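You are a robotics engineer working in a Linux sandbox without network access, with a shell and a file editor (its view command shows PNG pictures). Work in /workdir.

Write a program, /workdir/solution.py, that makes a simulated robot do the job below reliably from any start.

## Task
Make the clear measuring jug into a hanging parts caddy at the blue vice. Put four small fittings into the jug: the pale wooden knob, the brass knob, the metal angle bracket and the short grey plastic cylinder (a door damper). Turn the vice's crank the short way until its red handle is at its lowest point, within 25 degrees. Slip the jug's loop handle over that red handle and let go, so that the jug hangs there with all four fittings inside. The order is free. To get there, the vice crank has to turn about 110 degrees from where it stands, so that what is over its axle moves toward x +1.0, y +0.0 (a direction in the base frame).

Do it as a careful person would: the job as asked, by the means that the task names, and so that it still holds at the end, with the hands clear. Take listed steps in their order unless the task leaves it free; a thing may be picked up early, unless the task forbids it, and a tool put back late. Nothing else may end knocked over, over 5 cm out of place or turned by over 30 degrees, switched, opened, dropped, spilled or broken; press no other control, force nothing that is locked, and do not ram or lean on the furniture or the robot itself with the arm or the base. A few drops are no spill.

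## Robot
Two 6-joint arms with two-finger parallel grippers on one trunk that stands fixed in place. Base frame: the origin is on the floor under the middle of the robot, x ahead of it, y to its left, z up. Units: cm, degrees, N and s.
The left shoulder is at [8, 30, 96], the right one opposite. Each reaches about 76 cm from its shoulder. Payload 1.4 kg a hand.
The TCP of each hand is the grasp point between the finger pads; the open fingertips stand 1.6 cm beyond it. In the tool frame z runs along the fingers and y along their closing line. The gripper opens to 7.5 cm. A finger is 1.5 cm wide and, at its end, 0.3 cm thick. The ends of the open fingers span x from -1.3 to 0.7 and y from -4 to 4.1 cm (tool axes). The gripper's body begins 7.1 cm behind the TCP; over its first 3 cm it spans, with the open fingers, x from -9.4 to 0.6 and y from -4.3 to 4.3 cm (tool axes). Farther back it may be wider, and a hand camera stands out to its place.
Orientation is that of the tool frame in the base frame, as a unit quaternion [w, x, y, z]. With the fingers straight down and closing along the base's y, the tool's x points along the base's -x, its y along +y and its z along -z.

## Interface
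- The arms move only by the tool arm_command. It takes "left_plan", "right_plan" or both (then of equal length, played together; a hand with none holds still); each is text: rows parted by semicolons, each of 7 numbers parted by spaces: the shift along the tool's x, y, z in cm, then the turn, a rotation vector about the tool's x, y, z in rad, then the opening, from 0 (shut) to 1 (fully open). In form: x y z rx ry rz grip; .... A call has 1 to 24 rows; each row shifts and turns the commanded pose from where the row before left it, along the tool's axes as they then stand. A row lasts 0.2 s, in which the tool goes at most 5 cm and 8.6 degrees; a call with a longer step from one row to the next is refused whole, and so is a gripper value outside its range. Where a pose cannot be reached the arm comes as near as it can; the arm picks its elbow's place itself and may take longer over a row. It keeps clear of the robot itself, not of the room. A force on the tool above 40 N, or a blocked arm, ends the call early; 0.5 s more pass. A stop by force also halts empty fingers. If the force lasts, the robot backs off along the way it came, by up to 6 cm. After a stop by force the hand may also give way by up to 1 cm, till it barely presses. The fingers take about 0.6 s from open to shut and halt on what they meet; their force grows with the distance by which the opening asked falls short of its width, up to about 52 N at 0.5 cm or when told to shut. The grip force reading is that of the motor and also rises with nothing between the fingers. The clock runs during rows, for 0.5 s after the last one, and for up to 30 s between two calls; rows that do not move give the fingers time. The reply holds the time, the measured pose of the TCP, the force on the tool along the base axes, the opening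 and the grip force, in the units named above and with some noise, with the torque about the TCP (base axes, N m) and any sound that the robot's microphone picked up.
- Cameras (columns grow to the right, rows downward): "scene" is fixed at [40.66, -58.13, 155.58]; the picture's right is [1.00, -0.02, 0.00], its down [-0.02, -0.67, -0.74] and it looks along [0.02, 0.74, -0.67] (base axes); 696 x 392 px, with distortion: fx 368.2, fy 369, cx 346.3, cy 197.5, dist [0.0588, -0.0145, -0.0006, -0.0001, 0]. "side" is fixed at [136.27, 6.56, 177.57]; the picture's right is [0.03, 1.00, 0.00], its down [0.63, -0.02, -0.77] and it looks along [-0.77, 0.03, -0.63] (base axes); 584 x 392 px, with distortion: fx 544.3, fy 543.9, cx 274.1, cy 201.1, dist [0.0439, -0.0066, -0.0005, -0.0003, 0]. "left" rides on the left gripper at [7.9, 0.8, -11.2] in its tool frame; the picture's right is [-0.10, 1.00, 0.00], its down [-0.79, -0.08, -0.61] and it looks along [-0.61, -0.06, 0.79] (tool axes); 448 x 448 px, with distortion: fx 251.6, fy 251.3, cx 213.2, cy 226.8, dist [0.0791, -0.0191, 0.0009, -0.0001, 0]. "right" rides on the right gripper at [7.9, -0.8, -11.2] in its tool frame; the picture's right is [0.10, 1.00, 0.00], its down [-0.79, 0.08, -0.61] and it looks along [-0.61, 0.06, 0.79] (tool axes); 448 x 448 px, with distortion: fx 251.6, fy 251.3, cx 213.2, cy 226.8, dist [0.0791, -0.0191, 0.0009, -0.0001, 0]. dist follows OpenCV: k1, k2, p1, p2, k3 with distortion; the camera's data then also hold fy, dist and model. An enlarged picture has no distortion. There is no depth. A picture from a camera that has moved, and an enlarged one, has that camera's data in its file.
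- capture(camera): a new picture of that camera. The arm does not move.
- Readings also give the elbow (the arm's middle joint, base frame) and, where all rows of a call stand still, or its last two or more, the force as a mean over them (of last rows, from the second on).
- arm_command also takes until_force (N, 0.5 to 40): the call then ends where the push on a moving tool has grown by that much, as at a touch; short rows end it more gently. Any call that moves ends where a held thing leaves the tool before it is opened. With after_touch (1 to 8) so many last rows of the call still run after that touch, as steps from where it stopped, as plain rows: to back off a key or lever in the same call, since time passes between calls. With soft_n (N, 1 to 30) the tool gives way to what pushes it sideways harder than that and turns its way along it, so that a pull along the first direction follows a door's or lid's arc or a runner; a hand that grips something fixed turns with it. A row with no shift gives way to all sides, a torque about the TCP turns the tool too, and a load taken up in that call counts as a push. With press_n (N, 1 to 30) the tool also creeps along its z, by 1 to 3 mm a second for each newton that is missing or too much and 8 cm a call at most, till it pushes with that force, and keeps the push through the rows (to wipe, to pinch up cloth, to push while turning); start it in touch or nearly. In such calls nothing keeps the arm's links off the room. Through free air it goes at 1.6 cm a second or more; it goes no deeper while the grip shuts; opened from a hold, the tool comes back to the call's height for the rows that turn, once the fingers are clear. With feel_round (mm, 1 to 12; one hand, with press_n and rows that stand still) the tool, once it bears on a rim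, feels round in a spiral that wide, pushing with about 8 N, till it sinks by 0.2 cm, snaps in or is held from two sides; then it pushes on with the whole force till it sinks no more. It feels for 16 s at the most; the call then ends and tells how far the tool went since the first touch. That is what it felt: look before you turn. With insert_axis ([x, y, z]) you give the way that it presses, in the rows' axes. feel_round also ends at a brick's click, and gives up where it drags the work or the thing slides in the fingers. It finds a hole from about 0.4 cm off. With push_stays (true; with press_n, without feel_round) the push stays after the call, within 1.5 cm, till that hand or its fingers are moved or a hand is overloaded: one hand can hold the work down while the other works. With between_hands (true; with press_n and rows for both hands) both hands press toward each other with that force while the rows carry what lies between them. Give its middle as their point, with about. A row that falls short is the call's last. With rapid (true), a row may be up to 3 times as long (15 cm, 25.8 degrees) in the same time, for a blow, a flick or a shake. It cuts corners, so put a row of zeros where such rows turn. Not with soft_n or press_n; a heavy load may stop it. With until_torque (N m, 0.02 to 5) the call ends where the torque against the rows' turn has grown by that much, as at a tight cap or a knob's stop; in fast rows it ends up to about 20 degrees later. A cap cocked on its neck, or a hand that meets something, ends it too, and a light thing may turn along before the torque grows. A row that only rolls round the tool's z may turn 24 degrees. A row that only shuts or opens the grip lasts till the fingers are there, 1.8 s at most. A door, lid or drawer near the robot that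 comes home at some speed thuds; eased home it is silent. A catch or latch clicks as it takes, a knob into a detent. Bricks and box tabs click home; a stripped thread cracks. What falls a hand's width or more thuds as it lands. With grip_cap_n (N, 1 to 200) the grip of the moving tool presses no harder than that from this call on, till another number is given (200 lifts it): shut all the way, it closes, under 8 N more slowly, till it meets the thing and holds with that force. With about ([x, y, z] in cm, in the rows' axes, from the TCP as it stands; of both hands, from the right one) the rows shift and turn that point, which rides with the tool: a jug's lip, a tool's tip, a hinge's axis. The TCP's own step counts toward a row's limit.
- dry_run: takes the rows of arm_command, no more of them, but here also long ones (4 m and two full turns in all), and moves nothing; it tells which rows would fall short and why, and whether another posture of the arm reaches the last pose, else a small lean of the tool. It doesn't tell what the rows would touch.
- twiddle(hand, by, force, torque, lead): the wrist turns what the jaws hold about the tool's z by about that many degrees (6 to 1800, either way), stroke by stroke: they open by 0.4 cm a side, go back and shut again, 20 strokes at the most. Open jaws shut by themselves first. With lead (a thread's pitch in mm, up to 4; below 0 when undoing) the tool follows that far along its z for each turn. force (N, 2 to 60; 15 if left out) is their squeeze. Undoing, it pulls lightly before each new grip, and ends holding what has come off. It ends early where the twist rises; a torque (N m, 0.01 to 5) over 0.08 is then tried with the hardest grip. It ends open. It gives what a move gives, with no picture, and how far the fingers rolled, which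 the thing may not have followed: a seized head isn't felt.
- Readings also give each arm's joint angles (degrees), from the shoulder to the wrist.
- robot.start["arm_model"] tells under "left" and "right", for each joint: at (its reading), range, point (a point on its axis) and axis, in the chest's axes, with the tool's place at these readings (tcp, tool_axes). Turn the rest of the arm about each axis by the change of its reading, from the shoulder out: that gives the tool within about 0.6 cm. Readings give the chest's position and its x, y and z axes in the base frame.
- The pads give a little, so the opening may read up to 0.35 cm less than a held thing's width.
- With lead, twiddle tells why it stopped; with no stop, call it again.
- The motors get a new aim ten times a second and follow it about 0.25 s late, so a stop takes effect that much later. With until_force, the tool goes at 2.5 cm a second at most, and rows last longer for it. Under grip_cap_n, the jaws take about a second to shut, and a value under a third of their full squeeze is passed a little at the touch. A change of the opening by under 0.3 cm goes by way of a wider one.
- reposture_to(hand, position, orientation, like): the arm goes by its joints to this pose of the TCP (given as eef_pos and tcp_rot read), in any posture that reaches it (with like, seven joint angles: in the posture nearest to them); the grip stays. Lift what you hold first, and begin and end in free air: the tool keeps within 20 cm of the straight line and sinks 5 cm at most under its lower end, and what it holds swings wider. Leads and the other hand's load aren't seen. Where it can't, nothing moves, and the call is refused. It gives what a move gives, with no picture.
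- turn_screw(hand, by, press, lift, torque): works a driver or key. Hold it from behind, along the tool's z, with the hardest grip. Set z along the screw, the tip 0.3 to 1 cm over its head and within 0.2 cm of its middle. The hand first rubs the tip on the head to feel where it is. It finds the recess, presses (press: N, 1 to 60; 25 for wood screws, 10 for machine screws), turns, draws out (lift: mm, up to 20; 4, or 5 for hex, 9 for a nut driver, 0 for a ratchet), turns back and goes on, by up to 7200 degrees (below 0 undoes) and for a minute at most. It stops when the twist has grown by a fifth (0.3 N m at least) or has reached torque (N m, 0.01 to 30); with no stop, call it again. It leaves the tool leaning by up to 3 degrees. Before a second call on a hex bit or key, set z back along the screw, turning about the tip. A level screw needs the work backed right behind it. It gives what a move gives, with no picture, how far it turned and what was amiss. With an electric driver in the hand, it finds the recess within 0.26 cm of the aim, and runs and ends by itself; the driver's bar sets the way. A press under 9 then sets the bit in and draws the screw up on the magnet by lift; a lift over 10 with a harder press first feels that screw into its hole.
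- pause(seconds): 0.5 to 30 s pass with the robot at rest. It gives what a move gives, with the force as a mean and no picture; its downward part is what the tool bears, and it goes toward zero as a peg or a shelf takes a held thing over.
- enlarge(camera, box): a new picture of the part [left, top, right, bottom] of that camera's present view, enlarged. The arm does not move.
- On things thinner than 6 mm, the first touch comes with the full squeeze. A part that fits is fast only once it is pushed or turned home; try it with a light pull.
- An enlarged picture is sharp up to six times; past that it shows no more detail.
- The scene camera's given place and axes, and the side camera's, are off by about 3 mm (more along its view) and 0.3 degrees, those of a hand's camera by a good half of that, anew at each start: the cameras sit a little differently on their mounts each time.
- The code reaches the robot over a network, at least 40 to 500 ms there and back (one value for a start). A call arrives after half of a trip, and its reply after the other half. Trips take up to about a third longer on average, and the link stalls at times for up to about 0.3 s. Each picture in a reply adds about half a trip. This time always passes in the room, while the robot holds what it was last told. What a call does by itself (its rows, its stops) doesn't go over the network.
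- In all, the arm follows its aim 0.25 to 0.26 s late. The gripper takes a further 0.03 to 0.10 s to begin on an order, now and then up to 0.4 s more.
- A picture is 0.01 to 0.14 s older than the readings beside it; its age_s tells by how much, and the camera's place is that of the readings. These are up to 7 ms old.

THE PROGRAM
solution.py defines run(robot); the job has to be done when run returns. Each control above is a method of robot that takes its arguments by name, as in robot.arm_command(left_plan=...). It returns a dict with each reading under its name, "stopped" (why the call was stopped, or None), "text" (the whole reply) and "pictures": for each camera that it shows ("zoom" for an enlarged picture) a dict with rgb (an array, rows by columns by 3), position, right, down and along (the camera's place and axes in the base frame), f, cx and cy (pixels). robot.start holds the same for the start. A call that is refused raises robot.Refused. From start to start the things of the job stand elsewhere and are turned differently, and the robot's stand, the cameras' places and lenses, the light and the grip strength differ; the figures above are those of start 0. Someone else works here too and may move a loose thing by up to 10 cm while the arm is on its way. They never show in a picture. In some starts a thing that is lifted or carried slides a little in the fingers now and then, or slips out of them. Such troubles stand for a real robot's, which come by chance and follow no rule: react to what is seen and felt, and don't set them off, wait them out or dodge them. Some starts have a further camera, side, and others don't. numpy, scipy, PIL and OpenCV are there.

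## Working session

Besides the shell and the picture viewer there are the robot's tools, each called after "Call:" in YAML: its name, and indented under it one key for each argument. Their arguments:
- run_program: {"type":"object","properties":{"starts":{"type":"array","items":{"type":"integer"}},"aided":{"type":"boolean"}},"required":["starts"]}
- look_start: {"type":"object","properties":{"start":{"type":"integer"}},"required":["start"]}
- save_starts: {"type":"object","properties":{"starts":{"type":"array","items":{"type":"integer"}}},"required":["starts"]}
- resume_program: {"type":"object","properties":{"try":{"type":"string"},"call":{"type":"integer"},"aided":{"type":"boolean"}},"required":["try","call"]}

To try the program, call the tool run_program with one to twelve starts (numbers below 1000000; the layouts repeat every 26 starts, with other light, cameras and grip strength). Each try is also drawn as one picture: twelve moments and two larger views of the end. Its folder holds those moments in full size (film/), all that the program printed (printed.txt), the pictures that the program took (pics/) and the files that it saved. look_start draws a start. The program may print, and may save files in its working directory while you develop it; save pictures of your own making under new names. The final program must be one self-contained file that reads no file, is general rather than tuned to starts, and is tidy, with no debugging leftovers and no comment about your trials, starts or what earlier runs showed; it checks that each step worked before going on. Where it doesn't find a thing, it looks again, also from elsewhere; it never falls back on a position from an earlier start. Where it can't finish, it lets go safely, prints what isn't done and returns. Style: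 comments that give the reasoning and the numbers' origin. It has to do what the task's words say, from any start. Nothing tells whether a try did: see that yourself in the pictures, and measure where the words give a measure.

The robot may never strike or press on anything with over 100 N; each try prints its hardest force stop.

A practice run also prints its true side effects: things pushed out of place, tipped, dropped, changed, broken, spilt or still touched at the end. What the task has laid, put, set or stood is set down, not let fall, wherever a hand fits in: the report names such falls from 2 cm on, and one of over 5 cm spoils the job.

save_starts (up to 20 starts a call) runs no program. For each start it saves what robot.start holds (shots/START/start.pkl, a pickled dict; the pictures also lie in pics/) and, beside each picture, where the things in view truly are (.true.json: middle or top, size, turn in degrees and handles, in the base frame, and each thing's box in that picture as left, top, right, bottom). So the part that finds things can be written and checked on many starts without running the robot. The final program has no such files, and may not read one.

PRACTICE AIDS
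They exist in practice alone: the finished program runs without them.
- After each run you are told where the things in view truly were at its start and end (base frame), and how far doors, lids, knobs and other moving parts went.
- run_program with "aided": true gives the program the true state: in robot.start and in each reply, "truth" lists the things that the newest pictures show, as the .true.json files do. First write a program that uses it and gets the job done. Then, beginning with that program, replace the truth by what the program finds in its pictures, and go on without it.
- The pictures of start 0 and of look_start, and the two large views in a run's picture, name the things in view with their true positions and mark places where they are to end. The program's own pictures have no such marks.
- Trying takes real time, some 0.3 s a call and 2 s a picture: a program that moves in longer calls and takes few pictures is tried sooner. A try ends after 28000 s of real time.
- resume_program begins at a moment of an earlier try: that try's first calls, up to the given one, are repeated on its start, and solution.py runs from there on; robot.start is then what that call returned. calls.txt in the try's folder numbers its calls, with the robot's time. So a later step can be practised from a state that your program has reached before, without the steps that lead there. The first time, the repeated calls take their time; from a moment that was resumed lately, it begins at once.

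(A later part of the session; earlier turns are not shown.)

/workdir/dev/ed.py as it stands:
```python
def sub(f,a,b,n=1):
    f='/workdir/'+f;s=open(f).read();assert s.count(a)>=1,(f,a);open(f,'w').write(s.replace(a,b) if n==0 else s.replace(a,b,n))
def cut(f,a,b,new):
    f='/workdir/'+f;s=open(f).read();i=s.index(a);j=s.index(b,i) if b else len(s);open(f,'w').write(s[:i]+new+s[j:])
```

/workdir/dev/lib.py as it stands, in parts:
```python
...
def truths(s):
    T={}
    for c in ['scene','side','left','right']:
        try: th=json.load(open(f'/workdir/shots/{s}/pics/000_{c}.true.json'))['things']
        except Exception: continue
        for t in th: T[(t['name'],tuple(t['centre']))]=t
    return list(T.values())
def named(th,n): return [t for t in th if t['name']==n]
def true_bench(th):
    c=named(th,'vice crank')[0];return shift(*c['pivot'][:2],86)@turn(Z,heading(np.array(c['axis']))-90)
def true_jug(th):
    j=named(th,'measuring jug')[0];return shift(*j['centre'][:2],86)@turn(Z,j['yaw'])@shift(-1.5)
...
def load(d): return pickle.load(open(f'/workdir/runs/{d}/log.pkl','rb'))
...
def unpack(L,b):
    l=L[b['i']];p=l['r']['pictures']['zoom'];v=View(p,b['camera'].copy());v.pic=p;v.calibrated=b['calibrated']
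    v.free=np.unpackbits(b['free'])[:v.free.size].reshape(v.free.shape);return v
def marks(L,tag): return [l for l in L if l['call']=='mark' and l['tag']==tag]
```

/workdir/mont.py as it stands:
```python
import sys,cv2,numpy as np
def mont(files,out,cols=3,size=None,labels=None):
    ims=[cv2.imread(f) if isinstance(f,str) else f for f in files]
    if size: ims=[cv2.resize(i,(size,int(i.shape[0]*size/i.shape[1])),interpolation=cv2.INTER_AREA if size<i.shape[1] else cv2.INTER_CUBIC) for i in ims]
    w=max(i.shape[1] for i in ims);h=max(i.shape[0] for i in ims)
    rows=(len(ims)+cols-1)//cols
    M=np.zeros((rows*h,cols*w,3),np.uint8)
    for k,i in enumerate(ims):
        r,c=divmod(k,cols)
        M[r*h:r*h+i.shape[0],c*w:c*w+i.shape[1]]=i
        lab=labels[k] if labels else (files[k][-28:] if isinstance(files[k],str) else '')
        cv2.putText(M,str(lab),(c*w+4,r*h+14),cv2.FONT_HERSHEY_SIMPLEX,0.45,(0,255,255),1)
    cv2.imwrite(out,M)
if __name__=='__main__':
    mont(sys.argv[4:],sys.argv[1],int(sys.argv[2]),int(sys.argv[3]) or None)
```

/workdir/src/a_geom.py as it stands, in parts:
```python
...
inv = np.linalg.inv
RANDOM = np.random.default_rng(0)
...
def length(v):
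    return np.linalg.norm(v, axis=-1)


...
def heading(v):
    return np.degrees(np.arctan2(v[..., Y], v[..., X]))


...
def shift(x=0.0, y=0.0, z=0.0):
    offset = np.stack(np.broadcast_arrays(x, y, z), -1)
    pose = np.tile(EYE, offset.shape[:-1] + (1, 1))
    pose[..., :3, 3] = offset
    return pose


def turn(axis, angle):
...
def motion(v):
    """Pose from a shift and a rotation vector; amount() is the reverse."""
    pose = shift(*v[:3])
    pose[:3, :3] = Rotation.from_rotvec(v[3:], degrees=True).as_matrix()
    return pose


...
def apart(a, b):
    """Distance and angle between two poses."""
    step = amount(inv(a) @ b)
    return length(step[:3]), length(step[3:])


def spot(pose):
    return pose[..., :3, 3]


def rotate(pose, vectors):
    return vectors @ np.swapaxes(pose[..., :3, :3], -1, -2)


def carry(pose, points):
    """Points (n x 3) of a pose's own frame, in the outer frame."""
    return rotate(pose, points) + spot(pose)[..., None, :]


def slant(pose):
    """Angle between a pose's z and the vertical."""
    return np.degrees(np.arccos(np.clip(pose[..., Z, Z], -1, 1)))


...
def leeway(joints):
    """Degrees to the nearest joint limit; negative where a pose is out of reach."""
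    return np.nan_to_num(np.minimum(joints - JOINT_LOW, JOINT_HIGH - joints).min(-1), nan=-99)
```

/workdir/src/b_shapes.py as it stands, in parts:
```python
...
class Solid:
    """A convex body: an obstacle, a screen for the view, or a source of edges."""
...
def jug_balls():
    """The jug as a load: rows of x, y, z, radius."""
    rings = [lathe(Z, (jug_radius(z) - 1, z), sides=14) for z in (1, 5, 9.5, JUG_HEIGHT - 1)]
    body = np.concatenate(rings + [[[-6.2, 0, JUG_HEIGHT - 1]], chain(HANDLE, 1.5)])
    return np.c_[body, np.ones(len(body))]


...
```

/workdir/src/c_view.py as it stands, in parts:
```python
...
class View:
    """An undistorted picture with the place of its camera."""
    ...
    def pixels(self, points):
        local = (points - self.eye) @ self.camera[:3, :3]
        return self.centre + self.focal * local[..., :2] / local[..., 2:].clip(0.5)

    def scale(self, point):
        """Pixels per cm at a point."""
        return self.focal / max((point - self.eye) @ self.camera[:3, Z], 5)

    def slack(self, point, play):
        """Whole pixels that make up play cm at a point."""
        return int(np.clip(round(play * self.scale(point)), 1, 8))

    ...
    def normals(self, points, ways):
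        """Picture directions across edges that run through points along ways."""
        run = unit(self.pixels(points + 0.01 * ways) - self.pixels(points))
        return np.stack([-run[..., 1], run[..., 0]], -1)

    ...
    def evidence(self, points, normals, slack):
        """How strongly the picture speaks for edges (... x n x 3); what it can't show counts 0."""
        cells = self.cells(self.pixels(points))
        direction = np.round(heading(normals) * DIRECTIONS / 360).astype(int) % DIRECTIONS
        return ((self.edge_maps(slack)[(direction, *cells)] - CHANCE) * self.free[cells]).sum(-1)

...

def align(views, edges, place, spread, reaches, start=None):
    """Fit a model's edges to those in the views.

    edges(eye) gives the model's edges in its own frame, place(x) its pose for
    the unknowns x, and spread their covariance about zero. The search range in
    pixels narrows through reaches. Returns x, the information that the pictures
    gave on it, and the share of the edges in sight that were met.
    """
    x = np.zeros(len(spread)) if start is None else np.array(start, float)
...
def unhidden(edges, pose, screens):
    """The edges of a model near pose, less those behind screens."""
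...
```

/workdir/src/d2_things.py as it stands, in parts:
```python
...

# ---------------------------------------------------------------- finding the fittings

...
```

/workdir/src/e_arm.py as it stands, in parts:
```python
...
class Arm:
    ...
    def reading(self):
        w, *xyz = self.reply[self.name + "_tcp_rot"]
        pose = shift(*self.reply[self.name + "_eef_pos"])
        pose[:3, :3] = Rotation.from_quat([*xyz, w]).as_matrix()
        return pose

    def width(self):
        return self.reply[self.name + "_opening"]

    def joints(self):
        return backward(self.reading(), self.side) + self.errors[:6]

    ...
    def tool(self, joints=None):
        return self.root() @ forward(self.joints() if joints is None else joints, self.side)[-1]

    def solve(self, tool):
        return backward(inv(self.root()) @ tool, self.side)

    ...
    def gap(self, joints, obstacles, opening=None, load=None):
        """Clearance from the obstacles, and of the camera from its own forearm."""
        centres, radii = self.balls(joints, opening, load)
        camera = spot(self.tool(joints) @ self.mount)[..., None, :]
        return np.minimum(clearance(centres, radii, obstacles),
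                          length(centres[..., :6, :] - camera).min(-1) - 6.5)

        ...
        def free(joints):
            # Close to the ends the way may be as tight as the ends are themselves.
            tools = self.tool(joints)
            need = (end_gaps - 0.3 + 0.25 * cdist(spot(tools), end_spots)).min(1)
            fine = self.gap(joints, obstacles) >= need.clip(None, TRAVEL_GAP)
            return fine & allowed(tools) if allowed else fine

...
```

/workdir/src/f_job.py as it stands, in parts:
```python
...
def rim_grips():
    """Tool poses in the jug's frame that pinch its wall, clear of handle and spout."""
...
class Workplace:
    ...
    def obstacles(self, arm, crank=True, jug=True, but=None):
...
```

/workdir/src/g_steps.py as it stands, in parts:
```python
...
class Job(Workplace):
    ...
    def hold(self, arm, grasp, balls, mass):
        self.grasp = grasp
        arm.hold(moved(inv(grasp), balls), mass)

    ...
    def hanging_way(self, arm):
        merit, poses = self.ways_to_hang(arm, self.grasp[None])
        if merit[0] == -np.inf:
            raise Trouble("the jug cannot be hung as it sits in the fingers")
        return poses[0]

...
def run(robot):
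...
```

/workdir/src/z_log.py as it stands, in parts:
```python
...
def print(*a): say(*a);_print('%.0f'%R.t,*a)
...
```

View /workdir/v/a.png

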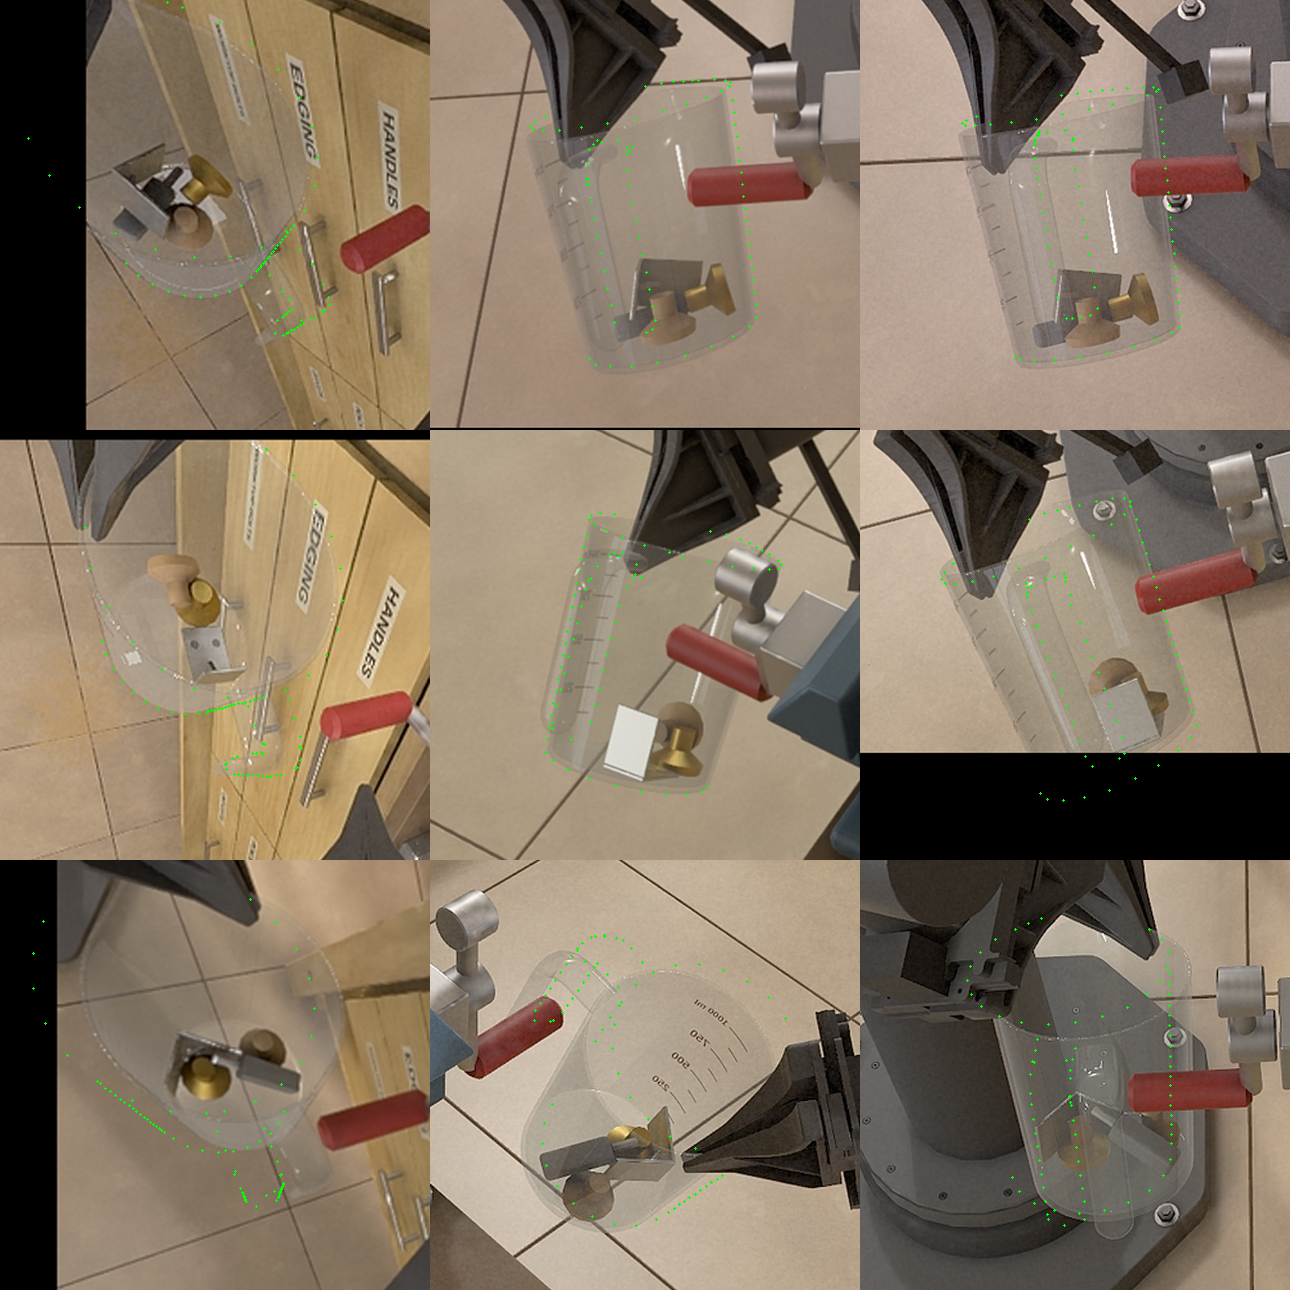

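```bash
cd /workdir && cat > dev/v_cue.py <<'E'
exec(open('/workdir/dev/lib.py').read())
ims=[]
for a in sys.argv[1:]:
    d,i=a.split(':');L=load(d);m=marks(L,'track_jug')[int(i)]
    views=[unpack(L,b) for b in m['views']];P=m['believed'] if m['result'] is None else m['result']
    row=[]
    for v in views:
        c=v.pixels(spot(P@shift(2,0,8)));h=13*v.scale(spot(P));size=430;k=size/(2*h);M=np.array([[k,0,(h-c[0])*k],[0,k,(h-c[1])*k]])
        rgb=cv2.GaussianBlur(v.rgb,(0,0),0.8)
        s=np.log(rgb[...,0]+8)-np.log(rgb[...,2]+8)
        s=cv2.warpAffine(s,M,(size,size),borderMode=cv2.BORDER_REPLICATE);med=np.median(s)
        row.append(cv2.applyColorMap((128+(s-med)*600).clip(0,255).astype(np.uint8),cv2.COLORMAP_TURBO))
    while len(row)<3: row.append(np.zeros_like(row[0]))
    ims.append(np.hstack(row))
cv2.imwrite('/workdir/v/a.png',np.vstack(ims))
E
python3 dev/v_cue.py 012_start1:0 012_start21:0 012_start16:0; grep -h "track_jug\|slip_on\|lowered" runs/012_*/trace.txt
```

```text
357 track_jug 3 0.30 None 
364 track_jug 3 0.22 None 
370 track_jug 3 0.23 None 
254 track_jug 2 0.32 [ 0.2  0.3  0.5  1.2 -0.6 -0.2] err [ 0.  -0.6  1.1  6.  -0.6  3. ]
276 track_jug 2 0.45 [ 0.2 -0.1 -0.6  1.2  1.9  0.7] err [ 0.2 -0.4  0.2  4.1  0.9  2.8]
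276 slip_on True tilt 50.00 0.49
282 lowered True -0.06
291 track_jug 2 0.40 [ 0.1 -0.1  0.3  0.6  2.  -0.2] err [ 0.1 -0.3  0.2  3.3  0.2  2.2]
334 track_jug 3 0.27 None 
338 track_jug 3 0.35 [ 0.6  1.6 -0.4  0.4  1.3  1.7] err [ 0.  -1.   0.2 -2.7 -0.2 -6.5]
311 track_jug 2 0.31 [ 0.2 -0.9  0.   4.4  1.9 -1.1] err [ 0.4 -0.7 -0.1 15.   1.9  7.4]
326 track_jug 2 0.40 [-0.2  0.4 -0.6 -1.3 -0.6 -2.4] err [ 0.1  0.1 -0.7  4.5  1.5  3.6]
326 slip_on True tilt 45.00 0.40
332 lowered True 0.01
341 track_jug 2 0.49 [ 0.  -0.3  0.2 -1.8  2.5 -1. ] err [ 0.1 -0.1  0.2  2.6  0.5  3. ]
270 track_jug 3 0.31 [-0.3 -0.2 -0.  -0.2 -0.1 -1.2] err [ 0.1 -0.3  0.3  5.3  0.2  1.7]
287 track_jug 3 0.34 [ 0.2 -0.3 -0.3  1.3  0.6 -0. ] err [ 0.2 -0.3  0.2  3.1  1.1  1.4]
287 slip_on True tilt 50.00 0.49
293 lowered True -0.01
303 track_jug 3 0.37 [-0.1 -0.   0.  -0.7 -0.5  1.1] err [-0.1 -0.1 -0.  -2.5 -1.2 -0.4]
310 track_jug 3 0.28 None 
315 track_jug 3 0.28 None 
319 track_jug 3 0.29 None 
337 track_jug 3 0.30 None 
344 track_jug 3 0.31 [-0.3 -1.1  0.2 -0.1 -0.2 -2.1] err [ 0.1 -1.   0.3 10.6  0.4  6.4]
366 track_jug 3 0.45 [ 0.   0.5 -0.4  0.8 -0.2 -2.4] err [ 0.  -0.2 -0.   8.2 -0.   3.6]
366 slip_on True tilt 50.00 0.38
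374 lowered True 0.02
385 track_jug 3 0.51 [ 0.  -0.4  0.1 -1.1  1.4 -1.8] err [ 0.1 -0.2  0.   1.7  0.2  0.6]
348 track_jug 2 0.33 [ 0.6 -0.5  0.7  1.6 -6.  -1.9] err [ 0.1 -0.5  0.   6.5 -0.8  3.1]
369 track_jug 2 0.48 [-0.1 -0.1  0.   0.2  0.3  0. ] err [ 0.  -0.4  0.1  2.  -0.7  2.1]
369 slip_on True tilt 40.00 0.47
377 lowered True -0.14
388 track_jug 2 0.49 [ 0.1  0.2  0.   1.7 -3.4  0.2] err [ 0.  -0.4  0.1  2.7 -1.   1. ]
283 track_jug 3 0.31 [-0.1 -0.  -0.3  0.1  0.   0.2] err [ 0.  -0.3  0.1  2.5  1.3  2.5]
302 track_jug 3 0.42 [-0.  -0.2  0.   0.9 -0.9 -2.4] err [-0.1 -0.3 -0.   4.2 -0.5  0.7]
302 slip_on True tilt 45.00 0.57
310 lowered True -0.06
319 track_jug 3 0.40 [-0.  -0.2  0.1 -2.6 -1.9 -1.8] err [-0.1 -0.2  0.1  1.5 -0.3  1.5]
297 track_jug 3 0.47 [-0.1 -0.2  0.4 -0.3 -7.6 -2.1] err [-0.1 -0.3 -0.   8.3 -0.9  2.8]
301 track_jug 3 0.51 [ 0.  -0.  -0.2  0.4  0.4 -0. ] err [-0.1 -0.1 -0.   3.1 -0.4  1.9]
320 track_jug 3 0.51 [ 0.2 -0.3  0.1 -0.2  0.2 -2.1] err [-0.  -0.3 -0.1  2.2 -0.6  0.1]
320 slip_on True tilt 50.00 0.35
326 lowered True -0.02
336 track_jug 3 0.42 [ 0.1 -0.   0.1 -2.1  0.5 -4.2] err [ 0.1 -0.5  0.1  7.4  0.5  3.9]
```

View /workdir/v/a.png

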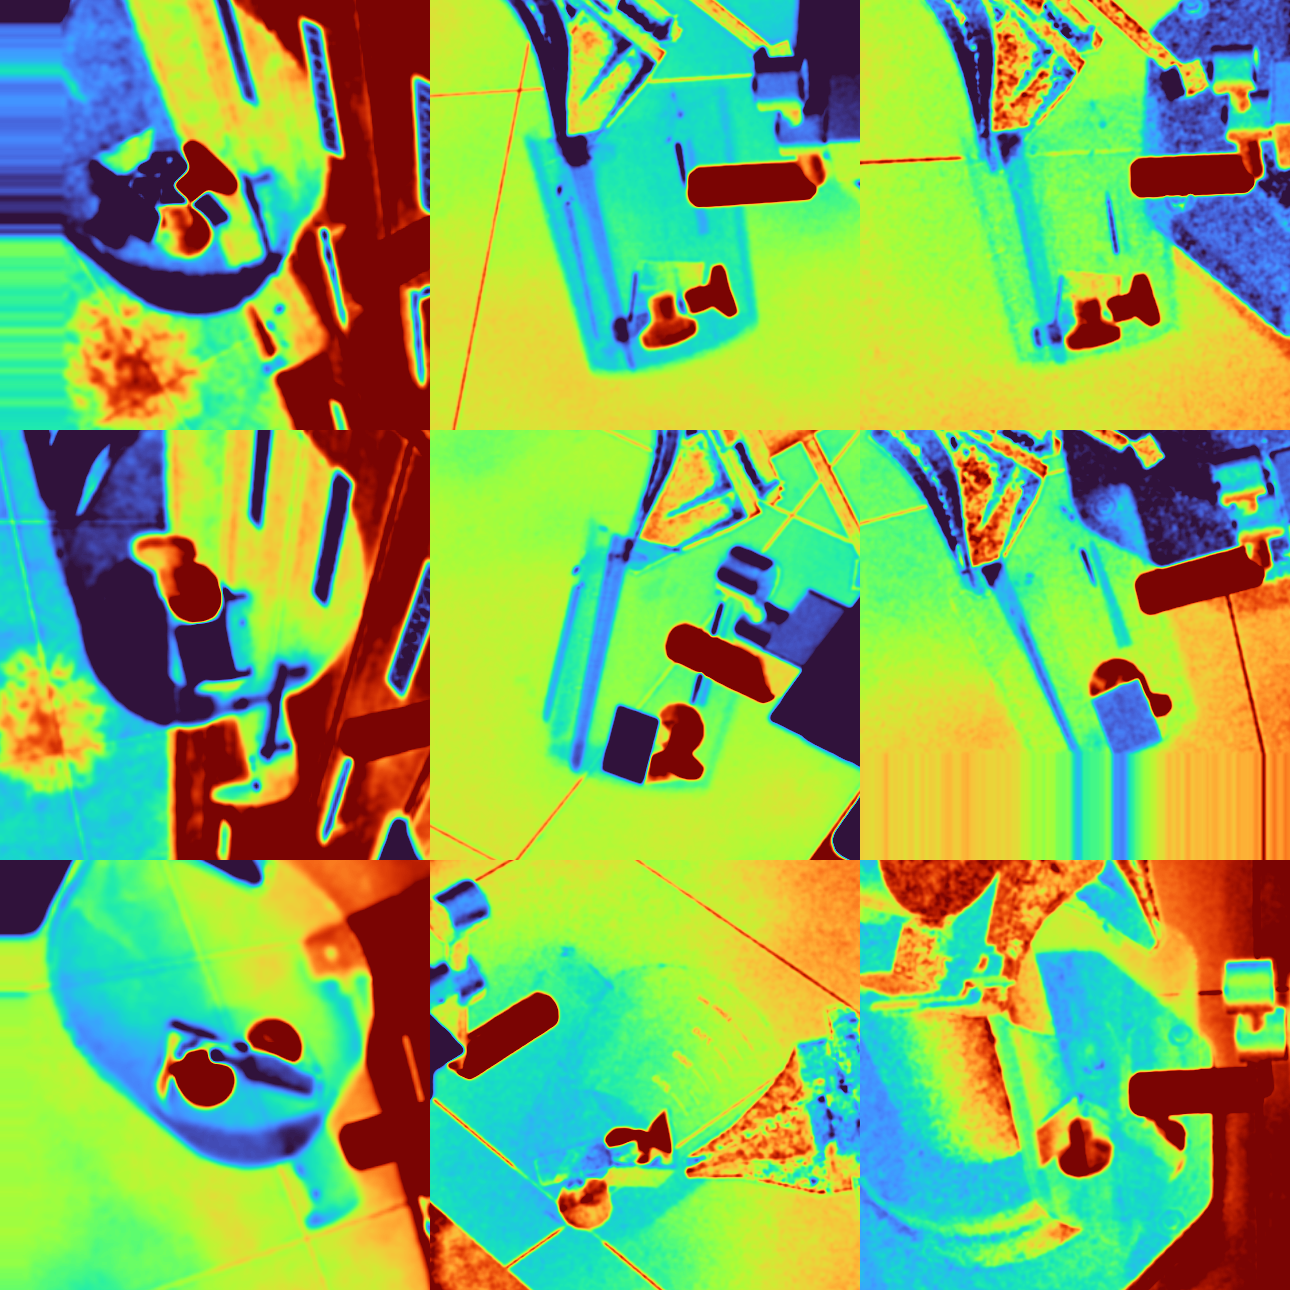

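```bash
cd /workdir && cat > dev/mk_tracks.py <<'E'
exec(open('/workdir/dev/lib.py').read())
out=[]
for d in sorted(glob.glob('/workdir/runs/*')):
    d=os.path.basename(d)
    if d<'011': continue
    try: L=load(d)
    except Exception: continue
    B=None
    for i,l in enumerate(L):
        if l['call']=='mark' and l['tag']=='track_jug':
            j=None
            for k in L[i-1:i-14:-1]:
                if k['call']=='arm_command': break
                for t in (k.get('r') or {}).get('truth') or []:
                    if t['name']=='measuring jug' and j is None: j=t
            if j is None: continue
            if B is None: B=true_bench(L[0]['r']['truth'])
            views=[dict(b,pic=L[b['i']]['r']['pictures']['zoom']) for b in l['views']]
            pts=carry(inv(B),np.array([j['centre'],j['handles'][0]]))
            out.append(dict(d=d,t=l['t'],views=views,believed=l['believed'],pivot=l['pivot'],screens=l['screens'],pts=pts,j=j,result=l['result'],hung=abs(l['pivot'][2,2]-1)<1e-6))
            print(d,round(l['t']),j['tilt'],round(length(pts[1]-pts[0]),2),carry(inv(l['believed']),pts).ravel(),out[-1]['hung'])
pickle.dump(out,open('/workdir/dev/tracks.pkl','wb'))
t=truths(0);print(carry(inv(true_jug(t)),np.array([named(t,'measuring jug')[0][k] if k=='centre' else named(t,'measuring jug')[0][k][0] for k in('centre','handles')])))
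print(out[0]['j'])
E
python3 dev/mk_tracks.py
```

```text
011_start0 296 50 8.09 [1.38 0.71 6.66 9.42 0.08 7.4 ] False
011_start0 320 46 8.1 [ 1.32 -0.08  6.66  9.38 -0.4   7.49] False
011_start0 337 47 8.06 [ 1.34  0.9   7.49  9.33 -0.1   7.93] True
011_start6 565 48 8.15 [1.5  0.69 7.32 9.62 0.47 7.87] False
011_start6 583 50 8.05 [1.65 0.24 7.31 9.66 0.03 7.96] False
011_start6 598 50 8.05 [1.53 0.3  7.22 9.55 0.2  7.94] True
012_start1 357 50 8.03 [ 1.55 -0.17  6.73  9.46 -1.38  7.39] False
012_start1 364 50 8.11 [ 1.55 -0.17  6.73  9.54 -1.37  7.46] False
012_start1 370 50 8.11 [ 1.63 -0.16  6.79  9.62 -1.37  7.52] False
012_start14 254 49 8.12 [1.71 0.85 6.69 9.78 0.46 7.45] False
012_start14 276 49 8.03 [1.55 0.27 6.57 9.54 0.02 7.18] False
012_start14 291 49 8.09 [1.36 0.3  7.45 9.43 0.   7.95] True
012_start16 334 22 8.04 [1.97 2.02 6.88 9.93 3.06 7.39] False
012_start16 338 22 8.16 [1.87 1.94 6.82 9.93 3.06 7.39] False
012_start2 311 50 8.04 [ 1.44  0.13  7.23  9.38 -0.88  8.01] False
012_start2 326 47 8.09 [ 1.35  0.63  7.12  9.34 -0.11  8.19] False
012_start2 341 48 8.1 [ 1.32  0.    7.44  9.38 -0.5   7.94] True
012_start20 270 49 8.12 [ 1.08  0.02  6.82  9.16 -0.31  7.62] False
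012_start20 287 50 8.13 [ 1.51  0.05  6.7   9.59 -0.13  7.53] False
012_start20 303 50 8.1 [1.44 0.   7.36 9.52 0.2  8.  ] True
012_start21 310 51 8.05 [ 1.29  0.01  7.14  9.24 -0.85  8.01] False
012_start21 315 51 8.05 [ 1.35 -0.    7.06  9.31 -0.86  7.93] False
012_start21 319 51 8.14 [ 1.28  0.09  6.99  9.31 -0.86  7.93] False
012_start3 337 51 8.05 [ 1.31 -0.04  6.91  9.26 -0.98  7.81] False
012_start3 344 51 8.06 [ 1.31  0.06  6.91  9.26 -0.98  7.81] False
012_start3 366 50 8.08 [1.51 0.94 6.88 9.52 0.19 7.68] False
012_start3 385 49 8.03 [ 1.4  -0.1   7.43  9.4  -0.4   8.  ] True
012_start4 348 40 8.09 [ 2.38  0.28  7.36 10.31 -0.37  8.84] False
012_start4 369 39 8.07 [1.33 0.41 7.31 9.37 0.14 7.92] False
012_start4 388 53 8.05 [1.73 0.7  6.99 9.7  0.6  8.07] True
012_start5 283 46 8.05 [1.46 0.35 6.76 9.45 0.07 7.68] False
012_start5 302 46 8.04 [ 1.6   0.24  7.24  9.59 -0.15  8.02] False
012_start5 319 52 8.11 [ 1.65  0.1   7.07  9.69 -0.3   8.07] True
012_start7 297 56 8.01 [ 1.94  0.16  7.04  9.75 -0.42  8.73] False
012_start7 301 49 8.01 [ 1.63  0.08  7.21  9.61 -0.16  7.84] False
012_start7 320 50 8.1 [ 1.65  0.08  7.51  9.72 -0.19  8.15] False
012_start7 336 50 8.05 [ 1.56  0.7   7.18  9.51 -0.3   7.97] True
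[[ 1.5   0.    7.2 ]
 [ 9.59 -0.    8.  ]]
{'name': 'measuring jug', 'centre': [55.0, -19.4, 77.8], 'size': [17.3, 12.0, 14.5], 'yaw': -16.0, 'tilt': 50, 'foot_top_z': [66.0, 89.7], 'handles': [[59.5, -20.7, 84.4]]}
```

```bash
cd /workdir && cat > dev/t_track.py <<'E'
exec(open('/workdir/dev/lib.py').read())
TR=pickle.load(open('/workdir/dev/tracks.pkl','rb'))
def mkview(b):
    v=View(b['pic'],b['camera'].copy());v.pic=b['pic'];v.free=np.unpackbits(b['free'])[:v.free.size].reshape(v.free.shape);return v
REF=np.array([[1.5,0,7.25],[9.57,0,8.0]])
def errs(P,e): return carry(inv(P),e['pts'])-REF
exec(open('/workdir/dev/new_track.py').read())
if __name__=='__main__':
    part,parts=int(sys.argv[1]),int(sys.argv[2]);nv=int(sys.argv[3]);pert=float(sys.argv[4]);rng=np.random.default_rng(1)
    for k,e in enumerate(TR):
        x=rng.normal(0,[.3,.3,.3,4,8,4])*pert
        if k%parts!=part: continue
        views=[mkview(b) for b in e['views']][:nv];screens=[Solid(p) for p in e['screens']]
        P=e['pivot']@motion(x)@inv(e['pivot'])@e['believed'];t=time.time()
        r=track_jug(views,P,e['pivot'],screens)
        print(k,e['d'],round(e['t']),len(views),'%.1fs'%(time.time()-t),np.array(track_jug.note),None if r is None else errs(r,e).ravel().round(1),'' if r is None or np.abs(errs(r,e)).max()<.45 else 'BAD',flush=True)
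E
cat > dev/new_track.py <<'E'
KW,KL,KP,FA=[float(x) for x in os.environ.get('K','1.5,0.6,1.5,0.012').split(',')]
class GreyView(View):
    FAINTEST=FA
    def __init__(self, view):
        red, _, blue = cv2.split(np.log(view.rgb + 10))
        vars(self).update(vars(view), tones=np.dstack([KL*view.tones[..., 0], KW*(blue - red)]), ridges={})
    def contrast(self, step):
        return (np.hypot(step[..., 0], step[..., 1].clip(0)) + KP*step[..., 1].clip(None, 0)).clip(0)
def track_jug(views, believed, pivot, screens):
    views = [GreyView(view) for view in views]
    spread = np.array([0.5, 0.5, 0.5, 7, 10, 7])
    def place(x):
        x = np.moveaxis(x, -1, 0)
        return pivot @ shift(*x[:3]) @ turn(X, x[3]) @ turn(Y, x[4]) @ turn(Z, x[5]) @ inv(pivot) @ believed
    best, trials = np.zeros(6), RANDOM.normal(0, spread, (4000, 6))
    for play, scatter in ((0.5, 0.3), (0.35, 0.2), (0.25, 0.1), (0.15, 0.05)):
        edges, poses = unhidden(jug_edges, place(best), screens), place(trials)
        merit = -((trials / spread) ** 2).sum(1)
        for view in views:
            points, ways = edges(spot(inv(place(best)) @ view.camera))
            points, ways = carry(poses, points), rotate(poses, ways)
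            merit = merit + view.evidence(points, view.normals(points, ways), view.slack(spot(believed), play))
        top = trials[np.argsort(-merit)[:30]]
        best, trials = top[0], np.r_[top, (top + RANDOM.normal(0, scatter * spread, (50, 30, 6))).reshape(-1, 6)]
    edges = unhidden(jug_edges, place(best), screens)
    x, _, quality = align(views, edges, place, np.diag(spread ** 2), (6, 5, 4, 3, 3), best)
    track_jug.note = (quality, merit.max())
    return place(x)
E
(python3 dev/t_track.py 0 2 3 0 > /tmp/a & python3 dev/t_track.py 1 2 3 0 > /tmp/b; wait); sort -n /tmp/a /tmp/b
```

```text
0 011_start0 296 2 1.5s [ 0.7 29. ] [ 0.   0.2 -0.1 -0.  -0.  -0. ] 
1 011_start0 320 2 1.3s [ 0.73 38.74] [-0.1  0.3 -0.  -0.1  0.3 -0. ] 
2 011_start0 337 2 1.3s [ 0.73 52.19] [-0.1  0.2  0.  -0.1  0.2 -0. ] 
3 011_start6 565 3 2.8s [ 0.58 49.21] [-0.1  0.4 -0.  -0.   0.3 -0.1] 
4 011_start6 583 3 2.3s [ 0.65 52.93] [ 0.   0.3 -0.  -0.   0.2 -0.1] 
5 011_start6 598 3 2.5s [ 0.68 48.53] [ 0.   0.3 -0.1 -0.1  0.2 -0.1] 
6 012_start1 357 3 2.2s [ 0.65 46.46] [ 0.   0.2 -0.1 -0.1  0.1 -0.2] 
7 012_start1 364 3 2.4s [ 0.61 12.45] [ 0.   0.3 -0.2  0.   0.1 -0.1] 
8 012_start1 370 3 2.2s [0.68 3.7 ] [ 0.1  0.3 -0.1  0.1  0.1 -0.1] 
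9 012_start14 254 2 1.6s [ 0.57 42.79] [-0.   0.3 -0.1 -0.   0.2 -0.1] 
10 012_start14 276 2 1.5s [ 0.68 54.33] [ 0.   0.2 -0.1 -0.1  0.3 -0.1] 
11 012_start14 291 2 1.6s [ 0.63 58.01] [-0.   0.2 -0.1 -0.   0.2 -0.2] 
12 012_start16 334 3 2.3s [ 0.67 63.77] [-0.   0.4 -0.1 -0.1  0.3 -0.1] 
13 012_start16 338 3 2.3s [ 0.71 77.18] [-0.1  0.4 -0.1 -0.1  0.3 -0.1] 
14 012_start2 311 2 1.4s [ 0.66 54.25] [ 0.   0.4 -0.1 -0.1  0.4  0. ] 
15 012_start2 326 2 1.4s [ 0.52 57.28] [ 0.   0.3 -0.2 -0.   0.1 -0.1] 
16 012_start2 341 2 1.4s [ 0.7  78.39] [-0.1  0.2 -0.2 -0.1  0.3 -0.2] 
17 012_start20 270 3 2.4s [ 0.47 19.39] [-0.1  0.2 -0.1 -0.   0.2 -0.2] 
18 012_start20 287 3 2.3s [ 0.62 77.82] [-0.   0.2 -0.1 -0.   0.2 -0.1] 
19 012_start20 303 3 2.3s [ 0.62 73.09] [-0.   0.3 -0.1 -0.   0.2 -0.2] 
20 012_start21 310 3 2.5s [ 0.48 28.88] [-0.   0.1 -0.1 -0.1  0.1 -0.1] 
21 012_start21 315 3 2.9s [ 0.45 -5.75] [ 0.1  0.3 -0.1  0.1  0.  -0.2] 
22 012_start21 319 3 2.3s [0.44 0.24] [-0.   0.3 -0.2 -0.  -0.  -0.1] 
23 012_start3 337 3 2.4s [ 0.62 68.04] [-0.1  0.2 -0.1 -0.1  0.2 -0. ] 
24 012_start3 344 3 2.5s [ 0.6  64.65] [-0.   0.2 -0.  -0.1  0.1  0. ] 
25 012_start3 366 3 3.2s [ 0.67 80.2 ] [-0.1  0.3 -0.  -0.1  0.2 -0.1] 
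26 012_start3 385 3 2.4s [ 0.6  78.71] [ 0.   0.1 -0.  -0.1  0.2 -0. ] 
27 012_start4 348 2 1.9s [ 0.66 54.52] [-0.1  0.4 -0.1 -0.1  0.3 -0.1] 
28 012_start4 369 2 1.6s [ 0.69 36.93] [-0.   0.2 -0.1 -0.1  0.1 -0.1] 
29 012_start4 388 2 1.5s [ 0.64 44.42] [-0.1  0.3  0.  -0.1  0.3 -0.1] 
30 012_start5 283 3 2.6s [ 0.52 25.5 ] [-0.   0.3 -0.2 -0.1  0.3 -0.1] 
31 012_start5 302 3 2.4s [ 0.65 81.49] [-0.   0.3 -0.1 -0.1  0.3 -0.2] 
32 012_start5 319 3 2.4s [ 0.59 88.2 ] [-0.   0.3 -0.1 -0.   0.3 -0.1] 
33 012_start7 297 3 2.4s [ 0.73 74.15] [-0.   0.2  0.  -0.1  0.2 -0. ] 
34 012_start7 301 3 2.7s [ 0.6 82.8] [ 0.1  0.1  0.  -0.  -0.1 -0. ] 
35 012_start7 320 3 2.2s [ 0.69 95.63] [-0.1  0.2  0.1 -0.1  0.2 -0. ] 
36 012_start7 336 3 2.8s [  0.67 111.16] [-0.   0.3 -0.  -0.1  0.2 -0.1] 
```

```bash
cd /workdir && t(){ (python3 dev/t_track.py 0 2 $1 $2 > /tmp/a & python3 dev/t_track.py 1 2 $1 $2 > /tmp/b; wait); echo "views $1 pert $2 K=$K: bad $(cat /tmp/a /tmp/b | grep -c BAD); min good q $(cat /tmp/a /tmp/b | grep -v BAD | sed 's/.*s \[ *//' | cut -d' ' -f1 | sort -n | head -3 | tr '\n' ' ')"; sort -n /tmp/a /tmp/b | grep BAD; }; t 2 1.3; t 1 1; t 3 2
```

```text
views 2 pert 1.3 K=: bad 1; min good q 0.54 0.54 0.56 
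17 012_start20 270 2 1.6s [0.45 1.64] [ 0.1 -0.1  0.2  0.  -0.8  0.2] BAD
views 1 pert 1 K=: bad 8; min good q 0.68 0.69 0.69 
5 011_start6 598 1 0.7s [ 0.69 23.44] [-0.1  0.5 -0.3 -0.2  0.6  0. ] BAD
8 012_start1 370 1 0.6s [  0.81 -22.25] [ 0.1  0.1 -0.5  0.1 -0.2 -0.5] BAD
9 012_start14 254 1 0.7s [ 0.77 26.48] [-0.1  0.4 -0.5 -0.   0.2 -0.5] BAD
10 012_start14 276 1 0.7s [ 0.73 35.32] [ 0.   0.4 -0.5 -0.1  0.6 -0.6] BAD
21 012_start21 315 1 0.7s [ 0.79 -3.33] [ 0.1  0.3 -0.5  0.   0.1 -0.6] BAD
22 012_start21 319 1 0.7s [ 0.76 -2.52] [-0.   0.2 -0.5  0.  -0.2 -0.5] BAD
25 012_start3 366 1 0.7s [ 0.79 46.75] [-0.1  0.5 -0.3 -0.1  0.6 -0.4] BAD
31 012_start5 302 1 0.6s [ 0.8  21.82] [ 0.   0.3 -0.4 -0.   0.4 -0.5] BAD
views 3 pert 2 K=: bad 1; min good q 0.44 0.46 0.47 
20 012_start21 310 3 2.6s [  0.31 -44.92] [ 4.6 -6.4  7.2 -0.4 -6.2 14. ] BAD
```

```bash
cd /workdir && python3 - <<'E'
exec(open('dev/ed.py').read())
sub('src/c_view.py','''def align(views''','''class GreyView(View):
    """A view of clear plastic against any ground.

    Before the pale floor it may lighten or darken, but it always takes some of
    the warm colour out; an edge that gets warmer toward the thing is not its own.
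    """

    FAINTEST = 0.012

    def __init__(self, view):
        red, _, blue = cv2.split(np.log(view.rgb + 10))
        vars(self).update(vars(view), tones=np.dstack([0.6 * view.tones[..., 0], 1.5 * (blue - red)]),
                          ridges={})

    def contrast(self, step):
        lighter, cooler = step[..., 0], step[..., 1]
        return (np.hypot(lighter, cooler.clip(0)) + 1.5 * cooler.clip(None, 0)).clip(0)


def align(views''')
cut('src/d2_things.py','def track_jug(','# ---------------------------------------------------------------- finding the fittings','''def track_jug(views, believed, pivot, screens):
    """The pose of a jug that is held or hung at pivot and may have swung about it, or None."""
    views, spread = [GreyView(view) for view in views], np.array([0.5, 0.5, 0.5, 7, 10, 7])

    def place(x):
        x = np.moveaxis(x, -1, 0)
        return pivot @ shift(*x[:3]) @ turn(X, x[3]) @ turn(Y, x[4]) @ turn(Z, x[5]) @ inv(pivot) @ believed

    # Each round tries variations of the best poses of the one before, and asks for a closer fit.
    best, trials = np.zeros(6), RANDOM.normal(0, spread, (5000, 6))
    for play, scatter in ((0.5, 0.3), (0.35, 0.2), (0.25, 0.1), (0.15, 0)):
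        edges, poses = unhidden(jug_edges, place(best), screens), place(trials)
        merit = -((trials / spread) ** 2).sum(1)
        for view in views:
            points, ways = edges(spot(inv(place(best)) @ view.camera))
            points, ways = carry(poses, points), rotate(poses, ways)
            merit += view.evidence(points, view.normals(points, ways), view.slack(spot(believed), play))
        top = trials[np.argsort(-merit)[:30]]
        best, trials = top[0], np.r_[top, RANDOM.normal(top, scatter * spread, (50, 30, 6)).reshape(-1, 6)]
    edges = unhidden(jug_edges, place(best), screens)
    x, _, quality = align(views, edges, place, np.diag(spread ** 2), (6, 5, 4, 3, 3), best)
    track_jug.note = (quality,)
    return place(x) if quality > 0.42 else None


''')
E
echo > dev/new_track.py
cat >> dev/lib.py <<'E'
class Still:
    def __init__(s,start): s.start=start
def restore(d,t):
    """Job as it stood at robot time t of a logged run."""
    L=load(d);J=Job(Still(L[0]['r']),marks(L,'bench')[0]['bench'])
    for l in L:
        if l['call']=='mark':
            if l['t']>t: break
            if l['tag']=='look': a=J.arms[l['arm']=='right'];a.errors=l['errors'];a.calibrated=True
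            if l['tag'] in('locate_jug','relocate_jug') and l['result'] is not None: J.jug=l['result']
            if l['tag']=='crank_angle' and l['result'] is not None: J.crank=l['result']
        elif l['call']=='arm_command' and l['r']['t']<=t:
            for a in J.arms: a.reply=l['r'];a.command=a.reading();a.opening=max(a.width(),0)
    return J
def grip_of(phi,tilt):
    return [g for g in rim_grips() if abs(heading(spot(g))-phi)<1.5 and abs(180-slant(g)-tilt)<2]
E
cat > dev/t_route.py <<'E'
exec(open('/workdir/dev/lib.py').read())
def which(arm,q,obs):
    return sorted([(round(float(arm.gap(q,[o])),1),i) for i,o in enumerate(obs)])[:3]
J=restore('012_start13',321.6);arm=J.arms[0]
g=min(grip_of(-73,40),key=lambda g:apart(J.jug@g,arm.tool())[1]);print(apart(J.jug@g,arm.tool()))
J.hold(arm,g,jug_balls(),.22);arm.opening=0
poses=J.hanging_way(arm);obs=J.obstacles(arm,jug=False);q=arm.solve(poses[0]@g)
print(len(obs),arm.joints(),q,which(arm,arm.joints(),obs),which(arm,q,obs),spot(poses[0]),slant(poses[0]))
for p in np.linspace(0,1,11):
    x=arm.joints()*(1-p)+p*q;print(spot(arm.tool(x)),round(float(slant(arm.tool(x)@inv(g)))),which(arm,x,obs))
for d,t,tj,phi,tilt in(('012_start1',377,312,-130,50),('012_start16',339,300,143,60)):
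    J=restore(d,tj+25 if 0 else t);arm=J.arms[0]
    g=max(grip_of(phi,tilt),key=lambda g:leeway(arm.solve(J.jug@g)))
    J.hold(arm,g,jug_balls(),.22);obs=J.obstacles(arm,jug=False);q=arm.solve(shift(z=2.5)@J.jug@g)
    print(d,arm.joints(),q,which(arm,arm.joints(),obs),which(arm,q,obs))
E
python3 dev/t_route.py
```

```text
(np.float64(2.055124568832261), np.float64(0.6970354743328641))
24 [-40.34  39.17  51.11  53.56 107.12  16.19] [ 36.17  11.04 147.7  -26.63 139.48  37.88] [(2.0, 14), (2.5, 0), (3.9, 8)] [(2.7, 23), (5.0, 0), (5.0, 1)] [ -3.26 -13.34 -13.1 ] 25.000000000000004
[-2.04 29.76 14.85] 1 [(2.0, 14), (2.5, 0), (3.9, 8)]
[ 2.12 24.87 13.07] 2 [(-1.5, 0), (-1.3, 1), (0.2, 14)]
[ 5.3  19.36 11.24] 4 [(-3.0, 1), (-2.0, 3), (-1.8, 14)]
[ 7.37 13.44  9.39] 6 [(-3.7, 1), (-2.2, 2), (-1.6, 14)]
[8.29 7.36 7.56] 9 [(-3.5, 1), (-3.3, 11), (-1.8, 6)]
[8.05 1.39 5.8 ] 12 [(-4.6, 11), (-2.8, 6), (-2.2, 14)]
[ 6.73 -4.23  4.14] 14 [(-2.7, 6), (-1.7, 11), (-0.8, 21)]
[ 4.44 -9.28  2.61] 17 [(-1.1, 6), (-0.8, 23), (-0.6, 20)]
[  1.34 -13.56   1.26] 19 [(-1.0, 23), (0.7, 21), (1.0, 20)]
[ -2.35 -16.93   0.11] 22 [(-0.5, 23), (4.2, 21), (4.8, 20)]
[ -6.4  -19.29  -0.81] 25 [(2.7, 23), (5.0, 0), (5.0, 1)]
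012_start1 [ 57.76  85.77  59.75 -55.72 124.7  -36.05] [ -8.58  35.74  61.06  35.82 108.66  11.78] [(2.9, 23), (5.0, 0), (5.0, 1)] [(2.5, 14), (4.9, 11), (5.0, 0)]
012_start16 [ 65.05  35.24 128.61 -36.5  154.13  59.24] [  4.68  42.7   54.13  24.53 106.5   13.92] [(1.3, 15), (2.8, 23), (5.0, 0)] [(2.5, 14), (3.7, 0), (4.9, 8)]
```

```bash
cd /workdir && sed -n 1,60p runs/012_start2/trace.txt | cut -c1-130; echo; sed -n 1,45p runs/012_start14/trace.txt | grep -v "look" | cut -c1-130; grep -h "^[ 0-9]*plan" runs/012_*/trace.txt
```

```text
  0 bench err [-0.24 -0.16 -0.14  0.    0.    0.19]
  8  look r q 0.76 True moved 1.66 3.29 eye [-15. -23.  22.]
  8 crank 69.78 q 0.88 [-0.06 -0.12 -0.07] 70.00
 36  look r q 0.75 True moved 0.39 0.84 eye [-31.  -7.  16.]
 36 crank 192.50 q 0.79 [-0.07  0.05  0.09] 192.60
 46  look l q 0.92 True moved 1.62 3.72 eye [-30.  41.  47.]
 46 locate_jug [ 0.88  1.   26.15 -3.71] True (array([-2.3, 41.7]), 26) err [-0.1 -0.   0.   0.   0.   0.5]
 51  look l q 0.84 True moved 1.35 1.05 eye [-20.   8.  33.]
 51 fittings fir0 0.99 [-4.9 27.7] dam0 0.93 [-12.7  26.7] bra0 0.92 [-13.1  16.6]
 59  look l q 0.74 True moved 0.14 0.11 eye [-19.  33.  29.]
 59 fittings
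 64  look l q 0.86 True moved 0.04 0.23 eye [-33.  23.  28.]
 64 fittings
 69  look l q 0.86 True moved 0.07 0.09 eye [-17.  47.  30.]
 69 fittings
 75  look l q 0.85 True moved 0.07 0.13 eye [-13.  22.  29.]
 75 fittings
 80  look l q 0.90 True moved 0.05 0.21 eye [-3. 15. 33.]
 80 fittings
 85  look l q 0.87 True moved 0.04 0.15 eye [-29.   5.  30.]
 85 fittings sec0 0.92 [-13.2   8.9]
 95  look l q 0.80 True moved 0.12 0.05 eye [-18.  19.  16.]
 95 close fit 0.91 [ 0.   -0.12]
106 took left 1.49 mass 0.09
116  look l q -1 False moved 0.01 0.00 eye [-14.  37.  23.]
116 relocate_jug 0.81 [0.53 0.16] err [ 0.4 -0.2  0.   0.   0.   0.6]
126 PUT IN damper
133  look l q 0.90 True moved 0.10 0.07 eye [-23.  27.  16.]
133 close fit 0.91 [ 0.05 -0.02]
144 took left 2.90 mass -0.08
153  look l q -1 False moved 0.01 0.00 eye [-17.  35.  24.]
153 relocate_jug 0.83 [0.37 0.53] err [0.1 0.  0.  0.  0.  0.1]
166 PUT IN bracket
173  look l q 0.82 True moved 0.07 0.02 eye [-16.  21.  16.]
173 close fit 0.13 [-1.16 -1.07]
173 Trouble: the second knob is not where it was
179  look l q 0.83 True moved 0.04 0.14 eye [-24.  26.  21.]
179 fittings sec0 0.82 [-13.1  15. ]
185  look l q 0.86 True moved 0.02 0.01 eye [-15.  26.  17.]
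185 close fit 0.83 [ 0.07 -0.05]
196 took left 1.28 mass -0.03
206  look l q 0.86 True moved 0.00 0.03 eye [-17.  45.  24.]
206 relocate_jug 0.87 [0.25 0.3 ] err [ 0.  -0.1  0.   0.   0.   0.4]
220 PUT IN second knob
226  look l q 0.93 True moved 0.06 0.27 eye [-14.  38.  14.]
226 close fit 0.82 [-0.07  0.14]
237 took left 1.26 mass 0.03
245  look l q -1 False moved 0.02 0.00 eye [-16.  40.  24.]
245 relocate_jug 0.88 [0.11 0.1 ] err [ 0.1 -0.1  0.   0.   0.   0.5]
259 PUT IN first knob
262  look l q 0.84 True moved 0.05 0.10 eye [-27.  33.  28.]
262 fittings
270  look l q 0.86 True moved 0.03 0.04 eye [-24.  14.  29.]
270 fittings
270 plan left -133 40 None
277  look l q 0.76 True moved 0.11 0.16 eye [-15.  46.  23.]
277 relocate_jug 0.79 [0.29 0.89] err [ 0.2 -0.4  0.   0.   0.   1.4]
287 took left 0.40 mass 0.27
306 brought 0.40 mass 0.28 [-0.82  0.4  -0.56  0.68  0.79 -0.57]
311  look r q 0.76 True moved 0.46 0.22 eye [-21. -16.  19.]

  0 bench err [-0.23  0.71 -0.37  0.    0.   -0.12]
  8 crank 69.71 q 0.87 [-0.02 -0.08 -0.07] 70.00
 31 crank 183.58 q 0.77 [0.02 0.08 0.01] 183.40
 41 locate_jug [ 0.74  1.    7.14 -7.85] False (array([-0.6, 40.3]), -6) err [ 0.8 -0.2  0.   0.   0.  -1.6]
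 45 locate_jug [ 0.66  1.   17.82 -8.28] True (array([-0.8, 40.4]), -6) err [ 0.6 -0.1  0.   0.   0.  -1.5]
 51 fittings dam0 0.97 [-12.1  21.6] fir0 0.90 [-12.5  25.6] bra0 0.86 [-11.5  15.9] sec0 0.79 [-10.4  10. ]
 59 close fit 0.89 [0.2  0.11]
 67 took left 1.27 mass 0.08
 76 relocate_jug 0.73 [0.34 0.54] err [ 0.2 -0.2  0.   0.   0.  -1. ]
 90 PUT IN first knob
 98 close fit 0.86 [ 0.02 -0.11]
109 took left 2.91 mass 0.11
120 relocate_jug 0.74 [0.39 0.62] err [ 0.3 -0.1  0.   0.   0.  -0.4]
128 PUT IN bracket
134 close fit 0.96 [-0.02 -0.01]
146 took left 1.48 mass 0.06
154 relocate_jug 0.75 [0.01 0.16] err [ 0.3 -0.1  0.   0.   0.  -0.5]
165 PUT IN damper
173 close fit 0.84 [-0.16  0.05]
180 took left 1.25 mass 0.04
190 relocate_jug 0.68 [0.04 0.07] err [ 0.3 -0.1  0.   0.   0.  -0.5]
202 PUT IN second knob
207 fittings
215 fittings
215 plan left -118 40 None
223 relocate_jug 0.80 [0.17 1.11] err [ 0.3 -0.2  0.   0.   0.   0.6]
231 took left 0.49 mass 0.36
250 brought 0.49 mass 0.30 [-0.77  0.12 -0.5   0.17  0.82 -0.79]
300 plan left -130 50 None
260 plan left 70 50 [-7.14 32.53  0.  ]
304 plan left -73 40 None
339 plan left -73 40 None
372 plan left -73 40 None
408 plan left -73 40 None
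215 plan left -118 40 None
243 plan left -50 70 [-7.8  32.73  0.  ]
292 plan left 143 60 None
270 plan left -133 40 None
224 plan left -118 40 None
223 plan left -50 50 [-9.26 34.44  0.  ]
262 plan left -130 50 None
242 plan left -40 50 [-8.99 39.    0.  ]
294 plan left -137 30 None
292 plan left -73 40 None
235 plan left -100 50 None
215 plan left -152 40 [-5.84 39.33  0.  ]
257 plan left -103 40 None
```

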